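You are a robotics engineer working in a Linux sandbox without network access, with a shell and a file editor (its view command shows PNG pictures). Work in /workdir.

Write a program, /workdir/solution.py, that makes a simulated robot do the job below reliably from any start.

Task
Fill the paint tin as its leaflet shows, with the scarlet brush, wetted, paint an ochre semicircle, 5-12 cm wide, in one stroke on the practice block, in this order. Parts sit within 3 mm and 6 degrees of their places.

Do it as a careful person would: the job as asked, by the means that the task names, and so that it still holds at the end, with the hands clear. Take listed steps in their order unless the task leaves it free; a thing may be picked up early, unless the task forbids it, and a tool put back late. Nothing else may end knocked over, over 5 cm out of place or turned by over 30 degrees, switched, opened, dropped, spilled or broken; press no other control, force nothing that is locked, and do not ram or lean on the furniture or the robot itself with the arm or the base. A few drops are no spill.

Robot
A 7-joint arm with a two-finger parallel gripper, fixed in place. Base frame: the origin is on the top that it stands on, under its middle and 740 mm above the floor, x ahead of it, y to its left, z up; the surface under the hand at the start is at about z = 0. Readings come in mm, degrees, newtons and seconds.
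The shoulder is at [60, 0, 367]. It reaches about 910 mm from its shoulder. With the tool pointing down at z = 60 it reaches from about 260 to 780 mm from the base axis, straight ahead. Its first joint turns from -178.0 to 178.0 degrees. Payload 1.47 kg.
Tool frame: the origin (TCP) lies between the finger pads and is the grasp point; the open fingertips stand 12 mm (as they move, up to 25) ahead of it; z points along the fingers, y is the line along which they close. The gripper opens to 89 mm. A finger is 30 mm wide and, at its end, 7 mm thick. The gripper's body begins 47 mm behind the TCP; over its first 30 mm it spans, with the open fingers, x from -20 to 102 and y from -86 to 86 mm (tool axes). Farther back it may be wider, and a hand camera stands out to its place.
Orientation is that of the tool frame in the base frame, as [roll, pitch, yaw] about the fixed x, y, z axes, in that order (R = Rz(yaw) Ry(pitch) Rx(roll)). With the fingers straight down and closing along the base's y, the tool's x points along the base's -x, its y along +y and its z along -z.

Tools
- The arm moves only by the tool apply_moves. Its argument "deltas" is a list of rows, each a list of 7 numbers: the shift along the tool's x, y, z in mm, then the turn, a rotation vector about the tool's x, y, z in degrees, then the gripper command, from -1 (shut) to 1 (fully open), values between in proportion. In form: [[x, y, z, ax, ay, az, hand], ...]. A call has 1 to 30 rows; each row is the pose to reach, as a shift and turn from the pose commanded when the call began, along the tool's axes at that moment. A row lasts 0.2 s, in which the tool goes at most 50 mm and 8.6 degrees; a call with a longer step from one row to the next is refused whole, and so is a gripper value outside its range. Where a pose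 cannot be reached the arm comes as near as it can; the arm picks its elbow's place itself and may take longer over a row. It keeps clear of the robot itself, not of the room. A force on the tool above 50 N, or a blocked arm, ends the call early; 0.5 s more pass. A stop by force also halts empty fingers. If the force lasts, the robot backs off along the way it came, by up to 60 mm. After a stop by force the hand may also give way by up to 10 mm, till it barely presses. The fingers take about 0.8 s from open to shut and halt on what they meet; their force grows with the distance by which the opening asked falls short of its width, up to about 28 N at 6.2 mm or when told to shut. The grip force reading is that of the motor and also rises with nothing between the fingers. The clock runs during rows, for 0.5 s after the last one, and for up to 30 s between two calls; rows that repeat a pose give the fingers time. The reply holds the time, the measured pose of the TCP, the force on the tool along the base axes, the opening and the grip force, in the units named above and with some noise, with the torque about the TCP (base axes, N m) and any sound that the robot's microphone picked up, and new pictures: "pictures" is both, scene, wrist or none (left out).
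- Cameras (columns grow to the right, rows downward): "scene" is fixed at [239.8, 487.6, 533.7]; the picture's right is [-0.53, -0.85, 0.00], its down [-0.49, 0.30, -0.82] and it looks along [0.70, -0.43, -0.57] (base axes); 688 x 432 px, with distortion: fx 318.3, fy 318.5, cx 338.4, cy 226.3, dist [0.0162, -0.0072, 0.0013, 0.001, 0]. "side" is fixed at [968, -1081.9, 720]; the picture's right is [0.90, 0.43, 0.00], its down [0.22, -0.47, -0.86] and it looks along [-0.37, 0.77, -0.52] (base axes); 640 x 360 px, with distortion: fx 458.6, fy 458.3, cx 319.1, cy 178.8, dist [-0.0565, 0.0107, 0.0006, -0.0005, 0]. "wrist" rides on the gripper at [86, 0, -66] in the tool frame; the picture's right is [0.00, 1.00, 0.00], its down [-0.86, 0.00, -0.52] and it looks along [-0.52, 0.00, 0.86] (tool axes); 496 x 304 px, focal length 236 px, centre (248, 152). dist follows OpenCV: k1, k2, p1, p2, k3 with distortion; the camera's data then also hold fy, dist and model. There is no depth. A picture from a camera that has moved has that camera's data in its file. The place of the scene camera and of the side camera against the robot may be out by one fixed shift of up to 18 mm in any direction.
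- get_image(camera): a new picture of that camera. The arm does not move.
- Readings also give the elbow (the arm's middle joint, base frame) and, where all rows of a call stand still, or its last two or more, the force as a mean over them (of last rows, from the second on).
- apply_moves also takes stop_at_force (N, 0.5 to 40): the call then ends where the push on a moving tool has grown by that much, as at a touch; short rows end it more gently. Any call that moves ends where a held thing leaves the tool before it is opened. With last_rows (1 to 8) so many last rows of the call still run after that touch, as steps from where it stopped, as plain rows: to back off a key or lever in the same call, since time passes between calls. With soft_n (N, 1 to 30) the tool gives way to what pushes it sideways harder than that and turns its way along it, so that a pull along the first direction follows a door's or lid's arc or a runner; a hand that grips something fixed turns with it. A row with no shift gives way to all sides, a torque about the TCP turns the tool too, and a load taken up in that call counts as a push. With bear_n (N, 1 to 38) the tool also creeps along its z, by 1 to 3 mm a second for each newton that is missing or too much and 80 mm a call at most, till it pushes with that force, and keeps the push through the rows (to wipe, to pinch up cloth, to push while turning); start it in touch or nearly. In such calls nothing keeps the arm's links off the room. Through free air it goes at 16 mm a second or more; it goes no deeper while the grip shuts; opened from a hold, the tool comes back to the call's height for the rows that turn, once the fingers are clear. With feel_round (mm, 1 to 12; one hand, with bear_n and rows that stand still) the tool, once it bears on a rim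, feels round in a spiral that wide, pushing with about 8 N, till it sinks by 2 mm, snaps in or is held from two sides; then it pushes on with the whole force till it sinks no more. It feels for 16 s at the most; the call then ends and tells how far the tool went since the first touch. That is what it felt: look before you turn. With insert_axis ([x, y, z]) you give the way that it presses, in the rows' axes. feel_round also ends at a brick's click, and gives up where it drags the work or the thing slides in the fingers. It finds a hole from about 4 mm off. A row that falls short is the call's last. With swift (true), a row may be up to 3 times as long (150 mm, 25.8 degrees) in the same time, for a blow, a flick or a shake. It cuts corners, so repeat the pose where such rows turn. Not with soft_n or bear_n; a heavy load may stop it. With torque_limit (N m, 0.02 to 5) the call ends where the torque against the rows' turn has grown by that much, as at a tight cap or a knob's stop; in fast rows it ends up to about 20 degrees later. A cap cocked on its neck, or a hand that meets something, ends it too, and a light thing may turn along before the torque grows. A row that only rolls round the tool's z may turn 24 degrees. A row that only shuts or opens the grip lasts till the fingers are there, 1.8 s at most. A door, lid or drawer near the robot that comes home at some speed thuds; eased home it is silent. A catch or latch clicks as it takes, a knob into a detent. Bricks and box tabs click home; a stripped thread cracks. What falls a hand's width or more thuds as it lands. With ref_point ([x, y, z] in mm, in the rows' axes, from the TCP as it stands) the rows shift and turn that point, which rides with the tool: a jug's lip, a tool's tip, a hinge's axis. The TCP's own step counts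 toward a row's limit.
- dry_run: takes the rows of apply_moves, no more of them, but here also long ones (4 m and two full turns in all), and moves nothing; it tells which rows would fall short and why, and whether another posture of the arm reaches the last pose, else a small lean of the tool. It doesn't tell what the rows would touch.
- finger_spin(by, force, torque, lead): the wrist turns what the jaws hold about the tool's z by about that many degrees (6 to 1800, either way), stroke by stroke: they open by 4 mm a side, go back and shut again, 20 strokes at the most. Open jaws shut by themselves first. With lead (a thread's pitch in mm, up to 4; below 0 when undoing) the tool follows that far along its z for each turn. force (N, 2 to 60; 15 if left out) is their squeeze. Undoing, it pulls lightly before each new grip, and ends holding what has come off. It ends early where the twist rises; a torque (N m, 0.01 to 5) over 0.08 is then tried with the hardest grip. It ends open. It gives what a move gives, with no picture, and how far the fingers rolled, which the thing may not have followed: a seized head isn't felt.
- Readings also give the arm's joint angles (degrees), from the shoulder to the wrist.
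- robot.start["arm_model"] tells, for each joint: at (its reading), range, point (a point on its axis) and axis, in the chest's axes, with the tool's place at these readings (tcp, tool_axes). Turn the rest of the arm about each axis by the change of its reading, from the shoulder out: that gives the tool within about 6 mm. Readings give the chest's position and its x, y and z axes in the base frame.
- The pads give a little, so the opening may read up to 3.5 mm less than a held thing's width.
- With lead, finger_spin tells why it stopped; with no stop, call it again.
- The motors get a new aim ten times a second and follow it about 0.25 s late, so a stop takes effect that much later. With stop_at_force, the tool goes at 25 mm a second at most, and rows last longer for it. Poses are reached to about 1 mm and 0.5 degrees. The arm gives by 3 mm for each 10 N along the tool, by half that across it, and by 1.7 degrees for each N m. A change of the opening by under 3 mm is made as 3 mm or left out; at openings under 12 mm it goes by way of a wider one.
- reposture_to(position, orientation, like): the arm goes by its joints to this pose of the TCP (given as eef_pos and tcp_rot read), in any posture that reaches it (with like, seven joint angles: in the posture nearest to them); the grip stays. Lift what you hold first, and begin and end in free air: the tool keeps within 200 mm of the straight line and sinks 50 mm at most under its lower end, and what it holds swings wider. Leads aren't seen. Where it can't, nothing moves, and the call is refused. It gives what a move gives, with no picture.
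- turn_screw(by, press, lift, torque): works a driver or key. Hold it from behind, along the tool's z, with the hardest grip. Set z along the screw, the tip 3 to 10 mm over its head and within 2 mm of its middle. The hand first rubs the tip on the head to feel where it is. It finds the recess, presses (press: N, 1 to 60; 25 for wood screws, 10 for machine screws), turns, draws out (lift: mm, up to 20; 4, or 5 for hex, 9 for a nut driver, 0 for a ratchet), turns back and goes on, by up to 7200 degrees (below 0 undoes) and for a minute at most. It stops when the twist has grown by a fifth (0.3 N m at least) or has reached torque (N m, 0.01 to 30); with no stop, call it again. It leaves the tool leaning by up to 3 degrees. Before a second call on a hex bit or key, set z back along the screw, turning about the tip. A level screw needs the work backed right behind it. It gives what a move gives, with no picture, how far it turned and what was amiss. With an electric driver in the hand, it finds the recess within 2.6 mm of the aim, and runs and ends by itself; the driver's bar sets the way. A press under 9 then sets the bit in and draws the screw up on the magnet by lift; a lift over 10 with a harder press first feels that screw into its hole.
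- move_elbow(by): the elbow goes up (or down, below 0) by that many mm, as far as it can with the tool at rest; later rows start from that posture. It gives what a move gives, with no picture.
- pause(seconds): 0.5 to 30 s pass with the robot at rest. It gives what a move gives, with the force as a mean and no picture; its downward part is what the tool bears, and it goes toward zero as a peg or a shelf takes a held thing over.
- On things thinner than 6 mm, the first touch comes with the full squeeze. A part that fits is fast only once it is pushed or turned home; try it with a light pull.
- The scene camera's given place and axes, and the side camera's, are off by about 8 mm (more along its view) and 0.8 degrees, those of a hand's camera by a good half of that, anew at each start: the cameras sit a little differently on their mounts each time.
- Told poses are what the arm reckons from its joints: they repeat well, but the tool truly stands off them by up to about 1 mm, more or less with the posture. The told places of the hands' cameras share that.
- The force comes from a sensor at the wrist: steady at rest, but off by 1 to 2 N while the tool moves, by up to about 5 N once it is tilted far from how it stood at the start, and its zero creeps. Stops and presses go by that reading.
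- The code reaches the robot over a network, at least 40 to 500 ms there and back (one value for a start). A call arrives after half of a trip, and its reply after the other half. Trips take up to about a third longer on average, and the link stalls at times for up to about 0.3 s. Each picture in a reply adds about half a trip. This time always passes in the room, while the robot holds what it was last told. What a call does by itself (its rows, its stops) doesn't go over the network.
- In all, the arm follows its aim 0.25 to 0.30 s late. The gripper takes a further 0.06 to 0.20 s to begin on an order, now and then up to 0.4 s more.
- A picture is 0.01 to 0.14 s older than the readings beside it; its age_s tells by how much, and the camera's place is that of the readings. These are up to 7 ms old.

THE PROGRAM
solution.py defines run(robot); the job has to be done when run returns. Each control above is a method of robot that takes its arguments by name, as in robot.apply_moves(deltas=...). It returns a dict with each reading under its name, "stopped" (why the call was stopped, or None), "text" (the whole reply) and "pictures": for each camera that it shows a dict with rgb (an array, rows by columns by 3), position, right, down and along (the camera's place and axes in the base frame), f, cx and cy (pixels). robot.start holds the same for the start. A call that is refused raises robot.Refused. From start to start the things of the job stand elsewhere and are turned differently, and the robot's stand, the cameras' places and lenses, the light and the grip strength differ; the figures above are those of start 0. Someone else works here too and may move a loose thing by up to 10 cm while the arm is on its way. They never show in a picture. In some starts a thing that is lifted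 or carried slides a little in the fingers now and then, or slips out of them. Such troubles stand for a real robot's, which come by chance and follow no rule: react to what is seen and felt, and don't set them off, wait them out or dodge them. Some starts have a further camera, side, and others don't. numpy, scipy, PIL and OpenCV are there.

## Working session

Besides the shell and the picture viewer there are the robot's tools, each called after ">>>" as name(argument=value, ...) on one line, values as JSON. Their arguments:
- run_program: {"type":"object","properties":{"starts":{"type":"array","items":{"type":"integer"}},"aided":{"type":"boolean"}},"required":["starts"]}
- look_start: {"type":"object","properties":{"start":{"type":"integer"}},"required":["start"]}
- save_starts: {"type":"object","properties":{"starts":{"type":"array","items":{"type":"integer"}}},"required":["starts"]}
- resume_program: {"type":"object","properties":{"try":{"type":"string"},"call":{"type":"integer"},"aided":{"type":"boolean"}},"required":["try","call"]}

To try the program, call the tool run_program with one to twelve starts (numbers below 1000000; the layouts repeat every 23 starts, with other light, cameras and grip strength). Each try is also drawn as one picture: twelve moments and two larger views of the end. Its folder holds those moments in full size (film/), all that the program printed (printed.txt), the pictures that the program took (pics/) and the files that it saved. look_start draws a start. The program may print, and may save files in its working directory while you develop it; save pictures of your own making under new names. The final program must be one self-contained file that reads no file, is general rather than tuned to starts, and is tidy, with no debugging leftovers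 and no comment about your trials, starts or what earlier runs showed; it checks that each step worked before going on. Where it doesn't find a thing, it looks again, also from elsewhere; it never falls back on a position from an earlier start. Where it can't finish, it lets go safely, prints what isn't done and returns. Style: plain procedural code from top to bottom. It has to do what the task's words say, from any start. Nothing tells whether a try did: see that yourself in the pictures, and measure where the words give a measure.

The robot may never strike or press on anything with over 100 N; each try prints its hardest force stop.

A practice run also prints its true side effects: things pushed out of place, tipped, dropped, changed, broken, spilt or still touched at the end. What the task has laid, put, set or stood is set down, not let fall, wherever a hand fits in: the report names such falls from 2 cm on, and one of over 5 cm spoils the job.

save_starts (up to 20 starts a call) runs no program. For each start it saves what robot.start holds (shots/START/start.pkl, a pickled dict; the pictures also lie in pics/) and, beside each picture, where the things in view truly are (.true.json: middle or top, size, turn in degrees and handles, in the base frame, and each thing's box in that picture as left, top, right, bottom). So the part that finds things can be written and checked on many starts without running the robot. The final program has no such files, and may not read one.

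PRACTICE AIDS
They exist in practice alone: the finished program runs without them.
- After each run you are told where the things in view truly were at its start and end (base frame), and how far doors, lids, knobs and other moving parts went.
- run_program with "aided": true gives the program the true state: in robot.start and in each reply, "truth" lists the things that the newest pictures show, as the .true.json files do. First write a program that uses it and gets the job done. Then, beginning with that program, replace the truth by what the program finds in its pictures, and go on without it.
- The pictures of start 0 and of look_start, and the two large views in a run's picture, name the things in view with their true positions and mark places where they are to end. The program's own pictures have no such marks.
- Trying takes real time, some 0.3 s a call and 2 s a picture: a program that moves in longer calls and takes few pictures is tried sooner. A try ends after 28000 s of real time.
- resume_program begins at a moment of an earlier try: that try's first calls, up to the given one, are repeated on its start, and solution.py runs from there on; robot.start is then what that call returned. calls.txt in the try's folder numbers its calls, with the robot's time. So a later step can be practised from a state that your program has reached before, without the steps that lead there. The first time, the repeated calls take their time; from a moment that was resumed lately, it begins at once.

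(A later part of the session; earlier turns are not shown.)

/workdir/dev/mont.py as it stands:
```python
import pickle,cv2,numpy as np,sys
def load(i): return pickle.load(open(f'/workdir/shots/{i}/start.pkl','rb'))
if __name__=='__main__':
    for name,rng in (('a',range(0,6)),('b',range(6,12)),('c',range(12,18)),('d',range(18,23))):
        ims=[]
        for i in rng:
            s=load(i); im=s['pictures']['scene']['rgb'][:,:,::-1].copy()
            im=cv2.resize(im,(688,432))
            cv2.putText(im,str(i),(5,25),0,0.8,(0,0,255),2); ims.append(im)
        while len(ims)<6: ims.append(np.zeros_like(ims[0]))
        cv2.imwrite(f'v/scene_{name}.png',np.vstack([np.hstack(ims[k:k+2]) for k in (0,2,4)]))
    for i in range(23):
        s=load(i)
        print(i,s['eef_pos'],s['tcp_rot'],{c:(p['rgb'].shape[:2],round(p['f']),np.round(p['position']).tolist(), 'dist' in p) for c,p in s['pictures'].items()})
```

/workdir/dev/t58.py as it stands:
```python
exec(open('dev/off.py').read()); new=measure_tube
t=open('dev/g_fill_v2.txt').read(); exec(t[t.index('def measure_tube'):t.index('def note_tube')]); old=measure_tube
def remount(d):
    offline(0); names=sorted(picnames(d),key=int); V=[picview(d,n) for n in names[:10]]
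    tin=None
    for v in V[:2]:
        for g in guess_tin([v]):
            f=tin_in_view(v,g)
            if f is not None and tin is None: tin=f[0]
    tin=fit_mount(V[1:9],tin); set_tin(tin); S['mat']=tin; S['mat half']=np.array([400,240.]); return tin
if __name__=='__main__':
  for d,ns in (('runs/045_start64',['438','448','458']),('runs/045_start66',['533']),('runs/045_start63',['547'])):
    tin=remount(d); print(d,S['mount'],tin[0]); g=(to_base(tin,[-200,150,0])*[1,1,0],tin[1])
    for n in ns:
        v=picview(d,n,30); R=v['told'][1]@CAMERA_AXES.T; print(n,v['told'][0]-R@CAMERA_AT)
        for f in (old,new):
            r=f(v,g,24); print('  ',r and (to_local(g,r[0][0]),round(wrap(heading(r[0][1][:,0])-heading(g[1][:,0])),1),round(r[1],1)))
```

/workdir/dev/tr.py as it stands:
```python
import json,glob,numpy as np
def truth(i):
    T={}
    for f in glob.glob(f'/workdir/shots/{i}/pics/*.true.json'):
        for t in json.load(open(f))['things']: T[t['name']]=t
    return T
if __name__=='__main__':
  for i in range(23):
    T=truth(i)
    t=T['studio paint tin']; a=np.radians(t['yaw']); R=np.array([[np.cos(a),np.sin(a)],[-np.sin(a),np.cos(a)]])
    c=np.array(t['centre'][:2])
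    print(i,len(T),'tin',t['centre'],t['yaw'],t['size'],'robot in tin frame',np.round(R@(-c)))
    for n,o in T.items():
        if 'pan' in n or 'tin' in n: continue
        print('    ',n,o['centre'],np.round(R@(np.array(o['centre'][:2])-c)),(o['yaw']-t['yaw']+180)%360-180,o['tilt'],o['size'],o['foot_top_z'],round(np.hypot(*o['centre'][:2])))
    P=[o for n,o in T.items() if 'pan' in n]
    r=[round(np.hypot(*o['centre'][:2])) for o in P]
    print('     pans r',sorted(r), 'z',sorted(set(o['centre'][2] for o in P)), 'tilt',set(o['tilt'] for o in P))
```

```bash
cd /workdir && cat dev/p/a_head.py dev/p/c_cam.py
```

```text
"""Fill the paint tin as its leaflet shows, then paint an ochre semicircle on the practice block.

Lengths are in mm and angles in degrees. A pose is a pair (position, rotation matrix) in the base
frame. The tin's own frame has x along the rows of wells and y towards the open lid.
"""
import contextlib
import itertools

import cv2
import numpy as np
from scipy.ndimage import binary_fill_holes, distance_transform_edt, gaussian_filter1d
from scipy.optimize import least_squares
from scipy.spatial.transform import Rotation

# The leaflet's order: the row by the hinge from left to right, then the front row, then the tube.
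NAMES = ["lemon yellow", "yellow ochre", "orange", "cadmium red", "rose", "violet",
         "cobalt blue", "turquoise", "sap green", "burnt umber", "lamp black", "chinese white"]
COLOURS = np.array([[235, 215, 30], [190, 140, 45], [238, 110, 20], [210, 35, 30], [225, 90, 160],
                    [95, 45, 150], [35, 70, 185], [25, 150, 155], [60, 135, 35], [100, 58, 35],
                    [35, 35, 38], [235, 235, 228]], float)
HUES = np.array([60, 38, 20, 0, -45, -105, -129, -175, 108])
OCHRE, UMBER, BLACK, WHITE = 1, 9, 10, 11
EDGE_CONTRAST, LEAST_WHITE = 1.2, 195.0
MAT_GREY = (105, 113, 110)

# Sizes of the things. Heights count from the table top.
MAT_TOP, TRAY_TOP, WELL_FLOOR, CHART_TOP, PAPER_TOP, CUP_TOP = 12.0, 21.0, 16.0, 14.0, 20.0, 62.0
TRAY = np.array([79.15, 60.05])
TIN_PARTS = {"tray": ((-81, -62), (81, 71, TRAY_TOP)), "lid": ((-81, 62), (81, 188, CHART_TOP + 0.5)),
             "left rim": ((-81, 62), (-74, 188, TRAY_TOP)), "right rim": ((74, 62), (81, 188, TRAY_TOP)),
             "far rim": ((-81, 179), (81, 188, TRAY_TOP))}
WELLS = np.array([[-59.5 + 23.8 * i, y] for y in (36.0, -10.0) for i in range(6)])
SWATCHES = np.array([[-59.7 + 23.9 * i, y, CHART_TOP] for y in (160.2, 105.0) for i in range(6)])
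GROOVE = np.array([0.0, -46.5])
PAN, PAINT, LETTERING, STRIPE = np.array([9.5, 15.0, 5.5]), (8.2, 13.7), 2.0, -2.2
BLOCK = np.array([85.0, 62.5])
CUP_RADIUS, TUBE_LEVEL, BRUSH_LEVEL = 33.0, 24.0, 27.0
TUBE_RADIUS, BAND, GROOVE_LEVEL, TUBE_LIKENESS = 4.5, 45.0, 20.5, 40.0
RESTS = {"tube": ((-35.5, 35.5), (4.5, 10, 12.5)), "brush": ((-31, 49), (6, 15, 14))}
BENCH_LOW, BENCH_HIGH, LEAFLET_LEAN = (-450, -310), (450, 290), 25.0

# Places on the brush, from its tip; the angles by which it pivots in the fingers; the figure it paints.
TUFT, FERRULE_END, BRUSH_GRIP = 10.0, 46.0, 98.0
RUB_FEED, STROKE_FEED, LAST_SLOPE = 6.0, 64.0, 19.0
FIGURE_RADIUS, FIGURE_PLACES = 30.0, [(-40, -28), (40, -28), (-40, 28), (40, 28)]

# The hand: its camera, and how far the fingertips stand ahead of the TCP at each opening.
CAMERA_AT = np.array([86.0, 0.0, -66.0])
CAMERA_AXES = Rotation.from_matrix([[0, -0.8557, -0.5175], [1, 0, 0], [0, -0.5175, 0.8557]]).as_matrix()
TIP_GAPS, TIP_AHEAD = [0, 9, 19, 30, 40, 50, 70, 89], [24.5, 25.2, 25.3, 25.0, 24.1, 22.9, 19.0, 12.0]
UP = np.array([0.0, 0.0, 1.0])

# Things are carried with their lowest point at HOVER, over everything but the cup.
CLUTTER_TOP, HOVER = 35.0, 46.0

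S = {}


class Trouble(Exception):
    """A step did not work out; the caller may look again and retry."""


# ---------------------------------------------------------------- geometry

def turn(axis, degrees):
    return cv2.Rodrigues(np.asarray(axis, float) * np.radians(degrees))[0]


def about_x(degrees):
    return turn([1, 0, 0], degrees)


def about_y(degrees):
    return turn([0, 1, 0], degrees)


def about_z(degrees):
    return turn([0, 0, 1], degrees)


def rotation_vector(R):
    return Rotation.from_matrix(R).as_rotvec(degrees=True)


def unit(v):
    return np.asarray(v, float) / np.linalg.norm(v)


def wrap(degrees, period=360):
    return (degrees + period / 2) % period - period / 2


def heading(v):
    return float(np.degrees(np.arctan2(v[1], v[0])))


def hand_down(yaw, tilt=0.0):
    """Fingers down with the camera on the side that yaw points to; a positive tilt lifts the camera."""
    return about_z(yaw) @ np.diag([1.0, -1.0, -1.0]) @ about_y(tilt)


def flat_pose(x, y, yaw, z=0.0):
    return np.array([x, y, z], float), about_z(yaw)


def to_base(pose, points):
    return np.asarray(points, float) @ pose[1].T + pose[0]


def to_local(pose, points):
    return (np.asarray(points, float) - pose[0]) @ pose[1]


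def grid_points(*axes):
    return np.array(list(itertools.product(*axes)), float)


def tip_ahead(gap):
    return float(np.interp(gap, TIP_GAPS, TIP_AHEAD))


# ---------------------------------------------------------------- cameras

def make_view(picture):
    axes = Rotation.from_matrix(np.c_[picture["right"], picture["down"], picture["along"]]).as_matrix()
    rgb = np.asarray(picture["rgb"], np.uint8)
    focal = np.array([picture["f"], picture.get("fy", picture["f"])], float)
    centre = np.array([picture["cx"], picture["cy"]], float) - 0.5
    if picture.get("dist") is not None:
        lens = np.array([[focal[0], 0, centre[0]], [0, focal[1], centre[1]], [0, 0, 1]])
        rgb = cv2.undistort(rgb, lens, np.array(picture["dist"], float))
    told = np.array(picture["position"], float), axes
    return {"rgb": rgb.astype(np.float32), "told": told, "pose": told, "focal": focal, "centre": centre,
            "hidden": np.zeros(rgb.shape[:2], np.uint8)}


def mounted(told, mount):
    return to_base(told, mount[:3]), told[1] @ turn(mount[3:], 1)


def hand_view(picture, tool, gap):
    """A wrist picture with the camera's true place, and a mask of what the fingers and their load hide."""
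    view = make_view(picture)
    view["pose"], view["rgb"] = mounted(view["told"], S["mount"]), np.minimum(view["rgb"] * S["gain"], 255)
    tip, half = tip_ahead(gap), gap / 2
    parts = [grid_points((-15, 15), (half, half + 7), (tip, tip - 16)),
             grid_points((-15, 15), (half, half + 13), (tip - 16, tip - 45)),
             np.r_[grid_points((-18, 18), (half - 1, half + 18), (tip - 37, tip - 60)),
                   grid_points((-10, 10), (half * 0.72 + 56,), (tip - 70,))]]
    if S["load"] is not None:
        parts.append(np.concatenate([ball[:3] + (ball[3] + 2) * grid_points(*[(-1, 1)] * 3) for ball in S["load"]]))
    for part, side in itertools.product(parts, (1, -1)):
        outline = project(view, to_base(tool, part * [1, side, 1]))
        cv2.fillConvexPoly(view["hidden"], cv2.convexHull(np.round(outline).astype(np.int32)), 1)
    reach = 5 if S["mount"].any() else 29
    view["hidden"] = cv2.dilate(view["hidden"], np.ones((reach, reach), np.uint8))
    return view


def look():
    reply = command("apply_moves", deltas=[[0, 0, 0, 0, 0, 0, S["grip"]]], pictures="wrist")
    return {**hand_view(reply["pictures"]["wrist"], tool_pose(), opening()), "posture": joints()}


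def project(view, points, pose=None):
    local = to_local(pose or view["pose"], points)
    return local[..., :2] / np.maximum(local[..., 2:], 1.0) * view["focal"] + view["centre"]


def sight_line(view, pixel):
    flat = (np.asarray(pixel, float) - view["centre"]) / view["focal"]
    return np.concatenate([flat, np.ones_like(flat[..., :1])], axis=-1) @ view["pose"][1].T


def on_level(view, pixel, z):
    origin, line = view["pose"][0], sight_line(view, pixel)
    return origin + line * (z - origin[2]) / line[..., 2:]


def sample(image, pixels, outside=0):
    """An image's values at pixel positions (an array of any shape whose last axis is column, row)."""
    flat = pixels.reshape(-1, 2).astype(np.float32)
    count = len(flat)
    flat = np.r_[flat, np.zeros((-count % 1024, 2), np.float32)].reshape(-1, 1024, 2)
    values = cv2.remap(image, flat, None, cv2.INTER_LINEAR, borderValue=(outside,) * 4)
    return values.reshape(-1, *image.shape[2:])[:count].reshape(pixels.shape[:-1] + image.shape[2:])


def seen_at(view, points):
    """The colours at points in space, and where they are in the picture and not hidden."""
    pixels = project(view, points)
    return sample(view["rgb"], pixels), sample(view["hidden"] * np.float32(1), pixels, 1) < 0.01


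def level_grid(frame, low, high, z, pitch):
    x, y = np.meshgrid(np.arange(low[0], high[0] + 1e-6, pitch), np.arange(low[1], high[1] + 1e-6, pitch))
    return to_base(frame, np.dstack([x, y, np.full_like(x, z)]))


def look_posture(target, distance, slant=None, aside=0.0):
    """A posture that has the target in the clear part of the picture, seen along about the given direction."""
    slant = -UP if slant is None else unit(slant)
    outward = heading(target - S["shoulder"])
    options = []
    for yaw, tilt in itertools.product(range(-180, 180, 20), (-30, -15, 0, 15, 30, 45, 60)):
        R = hand_down(outward + yaw, tilt)
        line = R @ CAMERA_AXES @ unit([0, -0.08 + aside, 1])
        off = np.degrees(np.arccos(np.clip(line @ slant, -1, 1)))
        options.append((off + 0.15 * abs(tilt), target - distance * line - R @ CAMERA_AT, R))
    best = (np.inf, None)
    for cost, p, R in sorted(options, key=lambda option: option[0]):
        if cost > best[0] - 3:
            break
        q = posture_for(p, R, opening(), load=S["load"], room=12)
        if q is not None and not stand_hides(p + R @ CAMERA_AT, target):
            best = min(best, (cost + 0.35 * effort(q), q), key=lambda option: option[0])
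    return best[1]


def stand_hides(eye, points, margin=8.0):
    """Where the robot's own stand lies between the eye and the points."""
    hidden = np.zeros(np.shape(points)[:-1], bool)
    for name in ("stand", "foot", "column"):
        centre, _, half, _ = S["boxes"][name]
        ends = np.array([centre + side * (half + margin) - points for side in (-1, 1)]) / (eye - points + 1e-9)
        hidden |= np.maximum(ends.min(axis=0).max(axis=-1), 0) < np.minimum(ends.max(axis=0).min(axis=-1), 1)
    return hidden


def look_at(target, distance, slant=None, aside=0.0):
    for farther in (0, 40, 90, 160):
        if travel_if_free(look_posture(np.asarray(target, float), distance + farther, slant, aside)):
            return look()
    raise Trouble("no place to look from")


def contrasts(rgb):
    red, green, blue = rgb[..., 0], rgb[..., 1], rgb[..., 2]
    return np.stack([(red + green + blue) / 3, red - green, 0.8 * ((red + green) / 2 - blue)], axis=-1)


def from_above(views, points):
    """The colours at level points, each from the picture that shows it most steeply, and where any does."""
    rgb, nearest = np.zeros(points.shape, np.float32), np.full(points.shape[:-1], np.inf)
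    for view in views:
        colour, visible = seen_at(view, points)
        aside = np.linalg.norm((points - view["pose"][0])[..., :2], axis=-1)
        better = visible & (aside < nearest) & ~stand_hides(view["pose"][0], points, 2)
        rgb[better], nearest[better] = colour[better], aside[better]
    return rgb, np.isfinite(nearest)


def filled(rgb, known):
    """The picture with each unknown spot in the colour of the nearest known one."""
    rows, columns = distance_transform_edt(~known, return_distances=False, return_indices=True)
    return np.where(known[..., None], rgb, cv2.blur(rgb[rows, columns], (15, 15)))


def best_matches(views, draw, radius, z, frame, reach, pitch, yaws, count=1, skip=None, weights=1):
    """Where a flat drawing fits the pictures best: a list of (score, pose), best first.

    draw(x, y) gives the drawing's colours at points of its own frame, with NaN outside it. The weights
    are those of brightness, redness and yellowness.
    """
    radius, reach = np.ceil(np.array([radius, reach]) / pitch) * pitch
    x, y = np.meshgrid(*[np.arange(-radius, radius + pitch / 2, pitch)] * 2)
    points = level_grid(frame, (-reach - radius,) * 2, (reach + radius,) * 2, z, pitch)
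    rgb, visible = from_above(views, points)
    if skip is not None:
        visible &= ~skip(points)
    if not visible.any():
        return [(0.0, frame)]
    rgb = filled(rgb, visible)
    image = (contrasts(rgb) * weights).astype(np.float32)
    scores = []
    for yaw in yaws:
        c, s = np.cos(np.radians(yaw)), np.sin(np.radians(yaw))
        drawing = contrasts(draw(c * x + s * y, c * y - s * x)) * weights
        inside = np.isfinite(drawing[..., 0]).astype(np.float32)
        drawing = np.nan_to_num(drawing - np.nanmean(drawing, axis=(0, 1))).astype(np.float32)
        sums = [cv2.matchTemplate(image[..., k], inside, cv2.TM_CCORR) for k in range(3)]
        spread = cv2.matchTemplate((image ** 2).sum(axis=2), inside, cv2.TM_CCORR)
        spread = np.maximum(spread - sum(v ** 2 for v in sums) / inside.sum(), 0) + 150 * inside.sum()
        scores.append(cv2.matchTemplate(image, drawing, cv2.TM_CCORR) / np.sqrt(spread * (drawing ** 2).sum()))
    scores, found = np.array(scores), []
    for _ in range(count):
        k, row, column = np.unravel_index(scores.argmax(), scores.shape)
        place = to_base(frame, [column * pitch - reach, row * pitch - reach, 0]) * [1, 1, 0]
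        found.append((float(scores[k, row, column]), (place, frame[1] @ about_z(yaws[k]))))
        near = int(80 / pitch)
        scores[:, max(0, row - near):row + near, max(0, column - near):column + near] = -1
    return found


def painted(x, layers):
    """A drawing made of (where, colour) layers, the last on top."""
    rgb = np.full(x.shape + (3,), np.nan)
    for where, colour in layers:
        rgb[where] = colour
    return rgb


def within(x, y, centre, half):
    return (np.abs(x - centre[0]) < half[0]) & (np.abs(y - centre[1]) < half[1])


def find_edges(view, points, normals, reach, strength=12.0):
    """Search across each point for the step from bright to dark: (found, pixel, normal in the picture)."""
    steps = np.arange(-reach - 1.5, reach + 1.51, 0.15)
    lines = points[:, None] + normals[:, None] * steps[:, None]
    rgb, visible = seen_at(view, lines)
    fall = -gaussian_filter1d(rgb.mean(axis=2), 3, axis=1, order=1) / 0.15
    fall[:, :8] = fall[:, -8:] = 0
    pixel = project(view, lines[np.arange(len(points)), fall.argmax(axis=1)])
    along = project(view, points + np.cross(normals, UP)) - project(view, points)
    across = np.c_[-along[:, 1], along[:, 0]] / np.linalg.norm(along, axis=1, keepdims=True)
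    return visible.all(axis=1) & (fall.max(axis=1) > strength), pixel, across


def rectangle_outline(half, z, count=22):
    points, normals = [], []
    for axis, side in itertools.product((0, 1), (-1, 1)):
        for t in np.linspace(-0.9, 0.9, count):
            normal = np.eye(3)[axis] * side
            points.append(normal * half[axis] + np.eye(3)[1 - axis] * half[1 - axis] * t + UP * z)
            normals.append(normal)
    return np.array(points), np.array(normals)


# ---------------------------------------------------------------- the tin

def draw_tin(x, y):
    """The open tin from above, about the middle of its hinge, with the pans that are in it."""
    patches = [((0, 62), (94, 136), MAT_GREY), ((0, 62), (82, 125), (35, 38, 50)), ((0, 0), TRAY, (235, 235, 232)),
               ((0, 124), (75, 56), (215, 215, 205)), (GROOVE, (52, 6), (175, 175, 172))]
    for i in range(12):
        patches += [(SWATCHES[i], (9, 16), COLOURS[i]), (WELLS[i], (9, 14), COLOURS[i] if i in S["seated"] else 190)]
    return painted(x, [(within(x, y + 62, centre, half), colour) for centre, half, colour in patches])


def match_tin(view, frame, reach, pitch, yaws, count=1):
    found = best_matches([view], draw_tin, 160, 18, frame, reach, pitch, yaws, count)
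    return [(score, (to_base(pose, [0, -62, 0]), pose[1])) for score, pose in found]


def tin_marks(view, tin, reach):
    """The tray's edges and the middles of the lid's colour patches, as found in a picture."""
    points, normals = rectangle_outline(TRAY, TRAY_TOP)
    found, pixel, across = find_edges(view, to_base(tin, points), normals @ tin[1].T, reach)
    marks = [(points[found], pixel[found], across[found])]
    for swatch in SWATCHES[:WHITE]:
        patch = level_grid(tin, swatch[:2] - [11.5, 19], swatch[:2] + [11.5, 19], CHART_TOP, 0.5)
        rgb, visible = seen_at(view, patch)
        pale = rgb.min(axis=2)
        high, low = np.percentile(pale, (92, 55))
        if visible.all() and high - low > 25:
            weight = np.clip(2 * (high - pale) / (high - low) - 0.5, 0, 1)[..., None]
            middle = project(view, (patch * weight).sum(axis=(0, 1)) / weight.sum())
            marks.append(([swatch] * 2, [middle] * 2, 1.5 * np.eye(2)))
    return [np.concatenate(column) for column in zip(*marks)]


def mark_errors(view, marks, pose, camera=None):
    points, pixel, across = marks
    return ((project(view, to_base(pose, points), camera) - pixel) * across).sum(axis=1)


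def fit_flat(view, pose, find_marks, reaches, height_play):
    """Refine a level pose on one picture: (pose, marks), or None where too little of it fits."""
    x = np.array([*pose[0][:2], heading(pose[1][:, 0]), 0.0])
    for reach in reaches:
        marks = find_marks(view, flat_pose(*x), reach)
        if len(marks[0]) < 20:
            return None
        fit = least_squares(lambda v: np.r_[mark_errors(view, marks, flat_pose(*v)), v[3] / height_play],
                            x, loss="cauchy", f_scale=max(0.5, reach / 5))
        x = fit.x
    good = np.abs(mark_errors(view, marks, flat_pose(*x))) < 1.2
    grip_on_pose = np.linalg.eigvalsh(fit.jac[:, :3].T @ fit.jac[:, :3])[0]
    if good.sum() < 20 or good.mean() < 0.7 or grip_on_pose < 2:
        return None
    return flat_pose(*x), [column[good] for column in marks]


def tin_in_view(view, guess, reach=40, yaws=range(-12, 13, 4)):
    hinge = to_base(guess, [0, 62, 0]) * [1, 1, 0], guess[1]
    for score, pose in match_tin(view, hinge, reach, 2.5, list(yaws)):
        if score > 0.45:
            return fit_flat(view, pose, tin_marks, (7, 4, 2, 2), 0.5 if S["mount"].any() else 20)
    return None


def set_tin(pose):
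    S["tin"] = pose
    for name, (low, high) in TIN_PARTS.items():
        box_between(name, (pose[0] * [1, 1, 0], pose[1]), (*low, 0), high, 0.3)
    for i in S["seated"]:
        add_box(f"well {i}", (to_base(pose, [*WELLS[i], WELL_FLOOR + PAN[2]]), pose[1]), PAN, 0.3)


def guess_tin(views):
    """Likely places of the tin from pictures taken far off, best first."""
    found = []
    for view in views:
        found += match_tin(view, flat_pose(150, 100, 0), 750, 6, list(range(0, 360, 8)), 2)
    found = [(score, pose) for score, pose in found if 200 < np.linalg.norm(pose[0]) < 850]
    support = [sum(s for s, other in found if np.linalg.norm(other[0] - pose[0]) < 50) + score
               for score, pose in found if score > 0.4]
    poses = [pose for score, pose in found if score > 0.4]
    return [poses[k] for k in np.argsort(support)[::-1]]


def find_tin():
    """Look for the tin with the hand's camera, first where the start's pictures suggest."""
    pictures = S["robot"].start["pictures"]
    views = [hand_view(p, tool_pose(), opening()) if name == "wrist" else make_view(p)
             for name, p in pictures.items()]
    bearing = heading(tool_pose()[0] - S["shoulder"])
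    bearings = [heading(pose[0] - S["shoulder"]) for pose in guess_tin(views)[:2]]
    for bearing in bearings + [bearing + k for k in (0, 45, -45, 90, -90)]:
        p = S["shoulder"] * [1, 1, 0] + about_z(bearing) @ [420, 0, 360]
        if not travel_if_free(posture_for(p, hand_down(bearing, 25), opening())):
            continue
        view = look()
        for guess in guess_tin([view]):
            fit = tin_in_view(view, guess)
            if fit is not None:
                return fit[0]
    raise Trouble("the paint tin was not found")


def chart_whites(views, tin):
    """The colour of the white patch on the lid's chart, in each picture that shows it."""
    patch = to_base(tin, SWATCHES[WHITE] + grid_points(np.arange(-4, 5, 2), np.arange(-10, 11, 2), (0,)))
    return [np.median(rgb, axis=0) for view in views for rgb, visible in [seen_at(view, patch)] if visible.all()]


def calibrate(tin):
    """From pictures of the tin from all round: how the hand's camera sits on its mount, and how dark it shows."""
    shots = []
    for yaw, tilt, distance, aside in ((0, 0, 230, 0.45), (0, 0, 230, 0), (180, 0, 230, -0.45), (180, 0, 230, 0),
                                       (-90, 25, 280, 0.5), (-90, 25, 280, -0.5), (90, 25, 220, 0), (-90, -5, 190, 0),
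                                       (45, 25, 250, 0), (135, 25, 250, 0), (-30, 25, 230, 0), (-150, 25, 230, 0)):
        R = hand_down(heading(tin[1][:, 0]) + yaw, tilt)
        p = to_base(tin, [0, 40, 18]) - R @ (CAMERA_AT + distance * CAMERA_AXES @ unit([aside, -0.1, 1]))
        q = posture_for(p, R, opening(), room=15)
        if q is not None and len(shots) < 8:
            shots.append(q)
    views = [look() for q in sorted(shots, key=lambda q: q[6]) if travel_if_free(q)]
    tin = fit_mount(views, tin)
    S["gain"] *= max(1.0, LEAST_WHITE / float(np.median(chart_whites(views, tin) or LEAST_WHITE)))
    return tin


def fit_mount(views, tin):
    def errors(x):
        seen = [mark_errors(view, marks, flat_pose(*x[6:]), mounted(view["told"], x[:6])) for view, marks in fits]
        return np.concatenate(seen + [x[:3] / 10, x[3:6], x[9:] * 2])

    fits = [(view, fit[1]) for view in views for fit in [tin_in_view(view, tin)] if fit is not None]
    if len(fits) < 4:
        raise Trouble("too few clear pictures of the tin")
    x = np.array([0] * 6 + [*tin[0][:2], heading(tin[1][:, 0]), 0])
    for _ in range(3):
        x = least_squares(errors, x, loss="cauchy", f_scale=0.5).x
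        fits = [(view, tin_marks({**view, "pose": mounted(view["told"], x[:6])}, flat_pose(*x[6:]), 2))
                for view in views]
    if np.median(np.abs(errors(x))) > 0.5:
        raise Trouble("the pictures of the tin do not agree")
    S["mount"] = x[:6]
    return flat_pose(*x[6:])


def find_tin_again():
    for slant in (None, S["tin"][1] @ [0, 0.5, -1]):
        view = look_at(to_base(S["tin"], [0, 50, TRAY_TOP]), 300, slant)
        fit = tin_in_view(view, S["tin"], 130, range(-44, 45, 4))
        if fit is not None:
            return set_tin(fit[0])
    return set_tin(find_tin())


def check_tin(view):
    """Measure the tin anew on a close picture; if it is not where it was, find it again and say so."""
    fit = fit_flat(view, S["tin"], tin_marks, (4, 2, 2), 0.5)
    if fit is None or np.linalg.norm(fit[0][0] - S["tin"][0]) > 5:
        find_tin_again()
        return False
    set_tin(fit[0])
    return True
```

```bash
cd /workdir && cat dev/p/g_fill.py
```

```text
# ---------------------------------------------------------------- taking and setting down

def lowest(R, gap, load=None):
    """How far below the TCP the hand and its load reach."""
    balls = hand_balls(gap) if load is None else np.r_[hand_balls(gap), load]
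    return -float((balls[:, :3] @ R[2] - balls[:, 3]).min())


def plan_reach(p, R, gap, ignore=(), load=None, top=HOVER):
    """How to come down to a pose with the fingers at an opening, or None where the arm cannot."""
    ignore = (*ignore, "clutter")
    q = posture_for(p, R, gap, ignore)
    if q is not None:
        rise = max(top + lowest(R, gap, load) - p[2], 12)
        for way in (UP - R[2, 1] * R[:, 1], -R[:, 2]):
            lift = way * rise / way[2]
            hover = follow_poses(q, [(p + lift * t, R) for t in (0.1, 0.25, 0.5, 0.75, 1)], gap, ignore)
            if hover is not None and posture_room(hover, gap, (), load) > 2:
                return {"tool": (p, R), "gap": gap, "lift": lift, "hover": hover, "load": load}
    return None


def hover_over(reach):
    """Go to the top of a reach with empty fingers, and take a picture there."""
    set_opening(reach["gap"])
    travel(reach["hover"])
    return look()


def take(reach, width):
    """Come down on a thing, shut the fingers on it and lift it."""
    p, R = reach["tool"]
    move_to(p + reach["lift"], R)
    S["way out"] = p + reach["lift"]
    if move_to(p, R, 5, stop_at_force=5):
        raise Trouble("the fingers met something on the way down")
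    set_opening(0)
    if abs(opening() - width) > 2:
        set_opening(reach["gap"])
        raise Trouble("the fingers did not shut on the thing")
    S["load"], S["width"] = reach["load"], opening()
    withdraw(12)
    check_hold()


def check_hold():
    if opening() < S["width"] - 3:
        raise Trouble("the thing slipped out of the fingers")


def withdraw(step=20):
    if S["way out"] is not None:
        move_to(S["way out"], None, step)
        S["way out"] = None


def touch_down(p, R, force, beyond=4.0):
    """Lower what is held towards a pose until it touches: how far above the pose that was."""
    move_to(np.array([p[0], p[1], tool_pose()[0][2]]), R)
    move_to(p - beyond * UP, R, 1.5, stop_at_force=force)
    check_hold()
    return tool_pose()[0][2] - p[2]


def let_go(gap):
    set_opening(gap)
    S["load"] = S["held"] = None
    withdraw()


def carry_to(reach):
    if reach is None:
        raise Trouble("the place cannot be reached")
    travel(reach["hover"])
    S["way out"] = reach["tool"][0] + reach["lift"]
    check_hold()


def free_places(clearance):
    """Level places on the mat or in front of it, with room round them and in easy reach, nearest first."""
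    here, places = tool_pose()[0], []
    for place in to_base(S["mat"], grid_points(np.arange(-360, 361, 20), np.arange(-280, 141, 20), (0,))):
        above = np.array([[*place[:2], 18, clearance], [*place[:2], 140, 115]])
        if (320 < np.linalg.norm((place - S["shoulder"])[:2]) < 600
                and room_around(above, ("table", "mat", "clutter")) > 0
                and on_mat(place, clearance) == on_mat(place, -clearance)):
            places.append(place + UP * MAT_TOP * on_mat(place))
    return sorted(places, key=lambda place: np.linalg.norm(place - here) + np.linalg.norm(place - S["tin"][0]))


def set_aside(tilt, clearance=50):
    """Lay what is held on a free place, with the tool at a tilt: the place.

    Where it touches too high, something has come to lie there, and another place is tried.
    """
    load, gap, yaw = S["load"], opening() + 12, heading(tool_pose()[1][:, 1]) + 90
    middle, occupied = load[:, :3].mean(axis=0), []
    for place in free_places(clearance)[:60]:
        if any(np.linalg.norm(place - other) < clearance + 20 for other in occupied):
            continue
        reaches = []
        for R in (hand_down(yaw + more, tilt) for more in range(0, 360, 45)):
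            p = place - R @ middle * [1, 1, 0] - UP * (load[:, :3] @ R[2] - load[:, 3]).min()
            reaches.append(plan_reach(p, R, gap, (), load))
        if any(reaches):
            reach = min(filter(None, reaches), key=lambda option: effort(option["hover"]))
            carry_to(reach)
            if touch_down(*reach["tool"], 3, 8) < 6 or len(occupied) == 2:
                let_go(gap)
                return place
            occupied.append(place)
            withdraw()
    raise Trouble("no free place")


def set_down_here():
    """Lower what is held until it touches, and open the fingers there."""
    S["way out"] = here = tool_pose()[0]
    move_to(here * [1, 1, 0], None, 5, stop_at_force=3)
    let_go(opening() + 12)


def recover():
    """After a step that failed: back off, and set down or let go of what is in the fingers."""
    try:
        command("pause", seconds=0.5)
        lost = S["load"] is not None and opening() < S["width"] - 3
        was_held, place = S["held"], tool_pose()[0]
        if lost:
            S["load"] = S["held"] = None
        withdraw()
        if S["held"] == "pan":
            examine(set_aside(S["laying tilt"]))
        elif S["held"] == "tube":
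            lay_tube_aside()
        elif S["held"] == "brush":
            return_brush()
        else:
            set_opening(50)
            if lost and was_held == "pan":
                find_tin_again()
                look_round(place)
    except Trouble as trouble:
        print(f"While backing off: {trouble}")


def keep_trying(step, tries, *arguments):
    """Repeat a step until it reports that it is done, or the same trouble keeps coming back."""
    troubles = []
    for _ in range(tries):
        try:
            if S["held"] is None and step(*arguments):
                return True
            if S["held"] is not None:
                recover()
        except Trouble as trouble:
            print(f"Trying again: {trouble}")
            recover()
            troubles.append(str(trouble))
            if troubles.count(troubles[-1]) == 6:
                break
    return False


# ---------------------------------------------------------------- filling the tin

def pan_width(side):
    return 2 * PAN[int(side % 180 == 0)]


def grip_on_pan(pose, grip):
    """The tool's pose on a pan.

    A grip is (side, tilt, skew, aside, depth). Side 0 or 180 takes the pan by its ends and 90 or 270
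    by its long sides. With a skew the pads meet these faces at an angle, and set the pan straight as
    they shut. Aside and depth place the fingertips from the pan's middle, along the tool's x and z.
    """
    side, tilt, skew, aside, depth = grip
    R = pose[1] @ hand_down(side, tilt) @ about_x(skew)
    return pose[0] + R @ [aside, 0, depth - tip_ahead(pan_width(side))], R


def plan_grip(pan, grip):
    tool, width = grip_on_pan(pan["pose"], grip), pan_width(grip[0])
    if any(np.linalg.norm(p - tool[0]) < 7 and R[:, 2] @ tool[1][:, 2] > 0.97 and abs(R[:, 1] @ tool[1][:, 1]) > 0.9
           for p, R in S["failed grips"]):
        return None
    corners = to_local(tool, to_base(pan["pose"], grid_points((-1, 1), (-1, 1), (-1, 1)) * PAN))
    for spare in (14, 7):
        reach = plan_reach(*tool, width + spare, (pan["box"],), np.c_[corners, np.zeros(8)])
        if reach is not None:
            return {**reach, "grip": grip, "cost": 0.1 * effort(reach["hover"]) + 3 * (spare < 10)}
    return None


def seating_grip(i, side):
    """The grip by the top of the ends in which a pan goes into its well, clear of its neighbours."""
    shift = 3 * ((i % 6 > 0 and i - 1 in S["seated"]) - (i % 6 < 5 and i + 1 in S["seated"]))
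    return side, 0, 0, shift * (1 if side == 0 else -1), 5 - PAN[2]


def seating_tool(i, side):
    centre, R = well_pose(i)
    return grip_on_pan((centre - UP * S["tin"][0][2], R), seating_grip(i, side))


def plan_seating(i, side, load=None):
    return plan_reach(*seating_tool(i, side), 36, (), load)


def direct_plan(i, pan):
    """A grip in which a flat pan can go straight to its well, or None."""
    if pan["colour"] == i and tilt_of(pan["pose"]) < 1:
        for side in ((180, 0) if i % 6 < 3 else (0, 180)):
            plans = [plan_grip(pan, (taken_from, *seating_grip(i, side)[1:])) for taken_from in (0, 180)]
            if any(plans) and plan_seating(i, side):
                return {**min(filter(None, plans), key=lambda plan: plan["cost"]), "laying tilt": 0, "side": side}
    return None


def deepest_grip(pan, *grip):
    """How deep the fingers can go round a pan before they meet something."""
    width, ignore = pan_width(grip[0]), (pan["box"], "clutter")
    for depth in np.arange(6, -10, -0.75):
        p, R = grip_on_pan(pan["pose"], (*grip, depth))
        if all(hand_room(p, R, gap, ignore) > 0.3 for gap in (width + 7, width)):
            return depth
    return -20


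def ways_to_lay(side, tilt, upside_down):
    """The tool's tilts for laying down a pan held in a grip, each with a cost.

    A pan that is let go at a roll of up to 40 degrees falls flat. One that cannot be turned so far
    at once is put on its long side, to be taken again.
    """
    rolls = {} if upside_down else {0: 0, 15: 1.2, 30: 2.4, 40: 5}
    if side % 180 == 0:
        rolls.update({80: 31, 90: 30, 100: 31})
    ways = [(wrap(tilt - sign * roll), cost) for roll, cost in rolls.items() for sign in (1, -1)]
    return [(laying, cost + 0.02 * abs(laying)) for laying, cost in ways if -45 <= laying <= 50]


def turning_grips(pan, side, tilt, skew):
    """The grips at one attitude that hold enough of a pan: (cost, grip, tilt for laying it down), best first."""
    down = -(pan["pose"][1] @ hand_down(side, tilt) @ about_x(skew))[2, 2]
    ways = ways_to_lay(side, tilt, tilt_of(pan["pose"]) > 135)
    if down < 0.4 or not ways:
        return []
    across, lost = pan_width(side + 90) / 2, pan_width(side) / 2 * np.sin(np.radians(abs(skew)))
    face = grid_points(np.arange(0.5 - across, across), (0,), np.arange(-5, 6)) @ hand_down(0, tilt)
    grips = []
    for aside in range(-16, 17, 4):
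        free = deepest_grip(pan, side, tilt, skew, aside)
        for laying, cost in ways:
            up = hand_down(0, laying)[2]
            depth = min(free, (aside * up[0] - 15 * abs(up[0]) - (face @ up).min() - 1) / -up[2])
            area = np.sum(within(face[:, 0], face[:, 2], (aside, depth - lost - 8), (15, 8)))
            if area >= 15:
                grips.append((cost + 500 / area + 6 * (1 - down), (side, tilt, skew, aside, depth), laying))
    return sorted(grips)


def turning_plan(pan):
    """A grip in which a pan that cannot go straight to its well can be laid down better, or None."""
    plans = []
    for skews in ((0,), (12, -12), (24, -24)):
        for side, tilt, skew in itertools.product(range(0, 360, 90), range(-180, 180, 10), skews):
            for cost, grip, laying in turning_grips(pan, side, tilt, skew)[:9:3]:
                plan = plan_grip(pan, grip)
                if plan is not None:
                    plans.append({**plan, "cost": plan["cost"] + cost + 0.5 * abs(skew), "laying tilt": laying})
                    break
        if any(plan["cost"] < 30 + 25 * (tilt_of(pan["pose"]) > 135) for plan in plans):
            break
    return min(plans, key=lambda plan: plan["cost"], default=None)


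def take_pan(pan, plan):
    """Look at a pan once more and take it; False if it lies so differently that a new plan is due."""
    check_pan(pan, hover_over(plan))
    p, R = grip_on_pan(pan["pose"], plan["grip"])
    if np.linalg.norm(p - plan["tool"][0]) > 3.5 or np.linalg.norm(rotation_vector(R.T @ plan["tool"][1])) > 6:
        return False
    forget_pan(pan)
    S["laying tilt"] = plan["laying tilt"]
    try:
        take({**plan, "tool": (p, R)}, pan_width(plan["grip"][0]))
    except Trouble:
        S["load"] = None
        S["failed grips"].append((p, R))
        set_opening(plan["gap"])
        withdraw()
        look_round(pan["pose"][0])
        raise
    S["held"] = "pan"
    return True


def lower_into_tin(pose_for, plan_for, play):
    """Carry what is held over its place in the tin and lower it until it is down at the right height."""
    for _ in range(2):
        carry_to(plan_for())
        if check_tin(look()):
            break
    else:
        raise Trouble("the tin could not be measured")
    p, R = pose_for()
    for offset in ((0, 0, 0), (2, 0, 0), (-2, 0, 0), (0, 2, 0), (0, -2, 0)):
        if touch_down(p + R @ offset * [1, 1, 0], R, 3.5) < play:
            return
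        move_by(4 * UP)
    raise Trouble("it did not go into its place")


def sits_in_well(i, view):
    """Whether paint of the right colour shows squarely in a well; white paint has no outline to go by."""
    centre, R = well_pose(i)
    shifts = grid_points(np.arange(-5, 6), np.arange(-5, 6), (0,))
    best = shifts[pan_scores([view], centre + shifts, np.tile(R, (len(shifts), 1, 1)), 0.6)[:, 2].argmax()]
    return colour_of([view], (centre, R)) == i and (i == WHITE or np.linalg.norm(best) < 3.1)


def note_seated(i):
    S["seated"].add(i)
    set_tin(S["tin"])
    return True


def fill_well(i):
    """One step towards having a pan in its well: True once it is there."""
    if pan_for(i) is None:
        search_for_pans(lambda: pan_for(i) is not None)
    pan = pan_for(i)
    if pan["colour"] == i and tilt_of(pan["pose"]) < 1 and np.linalg.norm(pan["pose"][0] - well_pose(i)[0]) < 2.5:
        forget_pan(pan)
        return note_seated(i)
    plan = direct_plan(i, pan) or turning_plan(pan)
    if plan is None:
        S["failed grips"].clear()
        forget_pan(pan)
        if pan["colour"] == i:
            examine(pan["pose"][0])
        raise Trouble("no way to grip the pan")
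    if not take_pan(pan, plan):
        return False
    S["failed grips"].clear()
    if "side" not in plan:
        examine(set_aside(plan["laying tilt"]))
        return False
    lower_into_tin(lambda: seating_tool(i, plan["side"]), lambda: plan_seating(i, plan["side"], S["load"]), 3)
    let_go(36)
    view = look()
    check_tin(view)
    if sits_in_well(i, view) or sits_in_well(i, look_at(well_pose(i)[0], 165)):
        return note_seated(i)
    examine(well_pose(i)[0])
    raise Trouble("the pan did not show as seated")


# ---------------------------------------------------------------- the tube

def band_darkness(inner, band, outer):
    return np.minimum((inner + outer) / 2 - band, 3 * (outer - band))


def tube_likeness(rgb, pitch):
    """For each spot of a picture from above: how clearly a pale bar with a dark band at each end lies along it."""
    def mean_over(image, length, width):
        means = cv2.blur(image, (int(length / pitch) | 1, int(width / pitch) | 1))
        return lambda x, y: np.roll(means, (-round(y / pitch), -round(x / pitch)), (0, 1))

    pale, light = rgb.min(axis=2), rgb.max(axis=2)
    body, edge, band = mean_over(pale, 26, 4), mean_over(pale, 26, 1), mean_over(light, 2, 7)
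    beside = sum(np.min([edge(0, side * y) for y in (4, 5, 7)], axis=0) for side in (-1, 1)) / 2
    ridge = body(0, 0) - beside
    signs = [np.min([np.roll(ridge, round(x / pitch), 1) for x in (-26, 0, 26)], axis=0)]
    for side in (-1, 1):
        inner, middle, outer = (band(side * (BAND + k), 0) for k in (-3, 0, 3))
        dark = np.minimum(band_darkness(inner, middle, outer), body(0, 0) - middle)
        signs.append(cv2.dilate(dark, np.ones((1, int(9 / pitch)), np.uint8)))
    return np.cbrt(np.prod(np.maximum(signs, 0), axis=0))


def tube_guesses(views, frame, level, reach, pitch, yaws):
    """For each turn from a frame, the place within reach that looks most like the tube: (score, pose), best first."""
    points = level_grid(frame, (-reach - 60,) * 2, (reach + 60,) * 2, level + TUBE_RADIUS, pitch)
    rgb, known = from_above(views, points)
    known &= to_local(S["mat"], points)[..., 1] < S["mat half"][1] + 35
    rgb, rim, found = filled(rgb, known), int(60 / pitch), []
    for yaw in yaws:
        turned = cv2.warpAffine(rgb, cv2.getRotationMatrix2D((len(rgb) // 2,) * 2, yaw, 1), rgb.shape[:2])
        _, score, _, spot = cv2.minMaxLoc(tube_likeness(turned, pitch)[rim:-rim, rim:-rim])
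        R = frame[1] @ about_z(yaw)
        found.append((score, (frame[0] * [1, 1, 0] + R @ [*(np.array(spot) * pitch - reach), 0], R)))
    return sorted(found, key=lambda guess: -guess[0])


def measure_tube(view, guess, level):
    """The tube's pose and the height of its middle, from the dark bands at its ends; None if it doesn't show."""
    score, axis = tube_guesses([view], guess, level, 12, 0.5, range(-10, 11))[0]
    if score < TUBE_LIKENESS:
        return None
    bands = []
    for side in (-1, 1):
        patch = level_grid(axis, (side * BAND - 14, -7), (side * BAND + 14, 7), level + TUBE_RADIUS, 0.25)[:, ::side]
        rgb, visible = seen_at(view, patch)
        shade = cv2.blur(rgb.mean(axis=2), (7, 25))
        dip = band_darkness(shade[:, :-24], shade[:, 12:-12], shade[:, 24:]) * visible[:, 12:-12]
        dip[:14] = dip[-14:] = 0
        innermost = np.argmax(dip.max(axis=0) > max(18, 0.5 * dip.max()) - 0.1)
        if dip.max() < 18 or not visible[14:-14, innermost:innermost + 32].all():
            return None
        dip[:, innermost + 16:] = 0
        weight = np.maximum(dip - 0.75 * dip.max(), 0)[..., None]
        bands.append((patch[:, 12:-12] * weight).sum(axis=(0, 1)) / weight.sum())
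    eye, run = view["pose"][0], bands[1] - bands[0]
    middle = eye + (np.mean(bands, axis=0) - eye) * 2 * BAND / np.linalg.norm(run)
    return flat_pose(*middle[:2], heading(run)), middle[2] - TUBE_RADIUS


def note_tube(pose, level):
    set_thing("tube", pose)
    S["tube level"] = level


def tube_places():
    """Where to look for the tube: where it was, and then wherever the bench shows something like it."""
    yield S["tube"]
    for height, slant in ((300, None), (240, S["tin"][1] @ [0, 0.35, -1])):
        guesses, tried = tube_guesses(survey(height, slant), S["tin"], GROOVE_LEVEL, 450, 1.25, range(0, 180, 2)), []
        for _, pose in guesses:
            if len(tried) < 4 and all(np.linalg.norm(pose[0] - place) > 25 for place in tried):
                tried.append(pose[0])
                yield pose


def tries_at(pose):
    return sum(np.linalg.norm((p - pose[0])[:2]) < 6 for p, _ in S["failed grips"])


def find_tube():
    """Measure the tube from straight above, leaving out places where it could not be taken."""
    for guess in tube_places():
        level = max(levels_near(guess[0], 0)) + TUBE_RADIUS + 3
        for distance in (200, 260):
            seen = measure_tube(look_at(guess[0] + UP * level, distance), guess, level)
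            if seen is not None and tries_at(seen[0]) < 3:
                return note_tube(*seen)
    S["failed grips"].clear()
    raise Trouble("the tube was not found")


def grip_on_tube(pose, level, side, along, roll=0):
    """The tool's pose with the fingertips well below the tube's axis, or as low as the ground allows."""
    R = pose[1] @ about_x(roll) @ hand_down(side)
    ground = TRAY_TOP if over_tray(pose[0]) else MAT_TOP * on_mat(pose[0])
    tips = max(level - S["tin"][0][2] - 3.3, ground + 1.2)
    return to_base(pose, [along, 0, tips]) - R[:, 2] * tip_ahead(9), R


def groove_pose():
    return to_base(S["tin"], [*GROOVE, 0]) * [1, 1, 0], S["tin"][1]


def plan_tube_grip(pose, level):
    """A grip as near the tube's middle as can be; one that has an end in the groove is taken near the other."""
    places = 0, 15, -15, 30, -30
    if over_tray(pose[0]) and level < TRAY_TOP + 3:
        places = [np.copysign(30, (pose[0] - groove_pose()[0]) @ pose[1][:, 0])]
    for roll, gap, along in itertools.product((0, 20, -20), (30, 18), places):
        plans = []
        for side in (0, 180):
            tool = grip_on_tube(pose, level, side, along, roll)
            axis = to_local(tool, to_base(pose, grid_points(np.linspace(-46, 46, 7), (0,), (level,))))
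            reach = plan_reach(*tool, gap, ("tube",), np.c_[axis, [TUBE_RADIUS] * 7])
            plans += [] if reach is None else [{**reach, "grip": (side, along, roll)}]
        if plans:
            return min(plans, key=lambda plan: effort(plan["hover"]))
    raise Trouble("no way to grip the tube")


def take_tube():
    """Look at the tube once more and take it; False if it seems to lie differently."""
    S["failed grips"].append(S["tube"])
    plan = plan_tube_grip(S["tube"], S["tube level"])
    seen = measure_tube(hover_over(plan), S["tube"], S["tube level"])
    if seen is not None and abs(seen[1] - S["tube level"]) < 2.5:
        note_tube(*seen)
    elif tries_at(S["tube"]) < 2:
        return False
    p, R = grip_on_tube(S["tube"], S["tube level"], *plan["grip"])
    if np.linalg.norm(p - plan["tool"][0]) > 4:
        return False
    drop_box("tube")
    take({**plan, "tool": (p, R)}, 2 * TUBE_RADIUS)
    S["held"] = "tube"
    S["failed grips"].clear()
    return True


def lay_tube_aside():
    place = set_aside(0, 70)
    note_tube(flat_pose(*place[:2], heading(tool_pose()[1][:, 0])), place[2] + TUBE_RADIUS)


def tube_in_groove():
    off = to_local(S["tin"], S["tube"][0] + UP * S["tube level"]) - [*GROOVE, GROOVE_LEVEL]
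    return np.all(np.abs(off) < (3, 2.2, 1.5))


def stow_tube():
    """One try at laying the tube in the groove: True once it shows there."""
    def over_groove():
        return grip_on_tube(groove_pose(), GROOVE_LEVEL, side, S["load"][:, 0].mean() * (1 if side else -1))

    find_tube()
    if tube_in_groove() or not take_tube():
        return tube_in_groove()
    side = 180 * (tool_pose()[1][:, 0] @ S["tin"][1][:, 0] < 0)
    if plan_reach(*over_groove(), 15, (), S["load"]) is None:
        side = 180 - side
    lower_into_tin(over_groove, lambda: plan_reach(*over_groove(), 15, (), S["load"]), 0.3)
    let_go(15)
    note_tube(groove_pose(), GROOVE_LEVEL)
    set_opening(40)
    view = look()
    check_tin(view)
    seen = measure_tube(view, groove_pose(), GROOVE_LEVEL)
    if seen is None:
        raise Trouble("the tube does not show in the groove")
    note_tube(*seen)
    return tube_in_groove()
```

```bash
cd /workdir && cat dev/t103.py; cat runs/091_start162/printed.txt; ls runs/091_start162; cat dev/off.py
```

```text
src=open('dev/t58.py').read(); exec(src[:src.index("if __name__")])
for d in sorted(glob.glob('runs/091_*')):
    n=int(d.split('start')[1]); tin=remount(d); t=truth(n%23)['studio paint tin']
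    names=sorted(picnames(d),key=int); V=[picview(d,k) for k in names[1:9]]
    E=[mark_errors(v,tin_marks(v,tin,2),tin,v['pose']) for v in V]
    p=json.load(open(f'{d}/pics/{names[2]}_wrist.json'))
    print(n,'mount',S['mount'],'tin-true',tin[0]-[*t['centre'][:2],0],'med err %.2f'%np.median(np.abs(np.concatenate(E))),[len(e)//2 for e in E],'f',p['f'],V[0]['rgb'].shape,p.get('dist'))
Trying again: the fingers did not shut on the thing
Trying again: the pan did not show as it was
Trying again: the fingers did not shut on the thing
Trying again: it did not go into its place
Trying again: it did not go into its place
While backing off: the arm stopped on its way (the held thing left the tool; the commanded pose is now the measured one)
Trying again: it did not go into its place
Trying again: it did not go into its place
While backing off: the thing slipped out of the fingers
Trying again: the fingers did not shut on the thing
The tin is filled and the semicircle is painted.
calls.txt
film
film.png
pics
printed.txt
solution.py
import sys,glob,pickle,time
sys.path.insert(0,'/workdir/dev')
for f in sorted(glob.glob('/workdir/dev/p/[a-y]_*.py')): exec(compile(open(f).read(),f,'exec'))
from mont import load
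from tr import truth
np.set_printoptions(suppress=True,precision=2,linewidth=170)
def offline(i):
    s=load(i); S.clear(); S.update(now=s, grip=1.0, load=None, boxes={}, packed={}, hands={}, mount=np.zeros(6), gain=1.0, seated=set(), pans=[], chance=np.random.default_rng(0), edges=pan_edges())
    learn_arm(s); stand_obstacles(); return s

import json
def data(i):
    f=sorted(glob.glob(f'/workdir/runs/*_start{i}/data.pkl'))[-1]; D=pickle.load(open(f,'rb')); offline(i); S['mount']=D['mount']; set_tin(D['tin'])
    for v in D['survey']+D['cup']+[v for n,vs in D['close'] for v in vs]: v['rgb']=v['rgb'].astype('f4')
    S['white']=white_balance(D['survey'])
    return D
def picview(d,n,gap=88.8):
    p=json.load(open(f'{d}/pics/{n}_wrist.json')); p['rgb']=cv2.imread(f'{d}/pics/{n}_wrist.png')[:,:,::-1]
    v=make_view(p); R=v['told'][1]@CAMERA_AXES.T
    return hand_view(p,(v['told'][0]-R@CAMERA_AT,R),gap)
def picnames(d): return sorted(f.split('/')[-1].split('_')[0] for f in glob.glob(d+'/pics/*_wrist.png'))
def tile(ims,cols,name='a'):
    ims=[np.clip(i,0,255).astype('u1') for i in ims]
    while len(ims)%cols: ims.append(ims[0]*0)
    cv2.imwrite(f'/workdir/v/{name}.png',np.vstack([np.hstack(ims[k:k+cols]) for k in range(0,len(ims),cols)])[:,:,::-1])
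def dbg(d):
    D=pickle.load(open(glob.glob(f'/workdir/runs/{d}*/dbg.pkl')[-1],'rb')); S.clear(); S.update(D['S']); S['packed']={}; S['numbers']=itertools.count(100)
    for v in D['views']: v['rgb']=v['rgb'].astype('f4')
    return D['views']
```

>>> save_starts(starts=[162])

```text
shots/162: start.pkl, pics/000_scene.true.json, pics/000_wrist.true.json, pics/000_side.true.json
```

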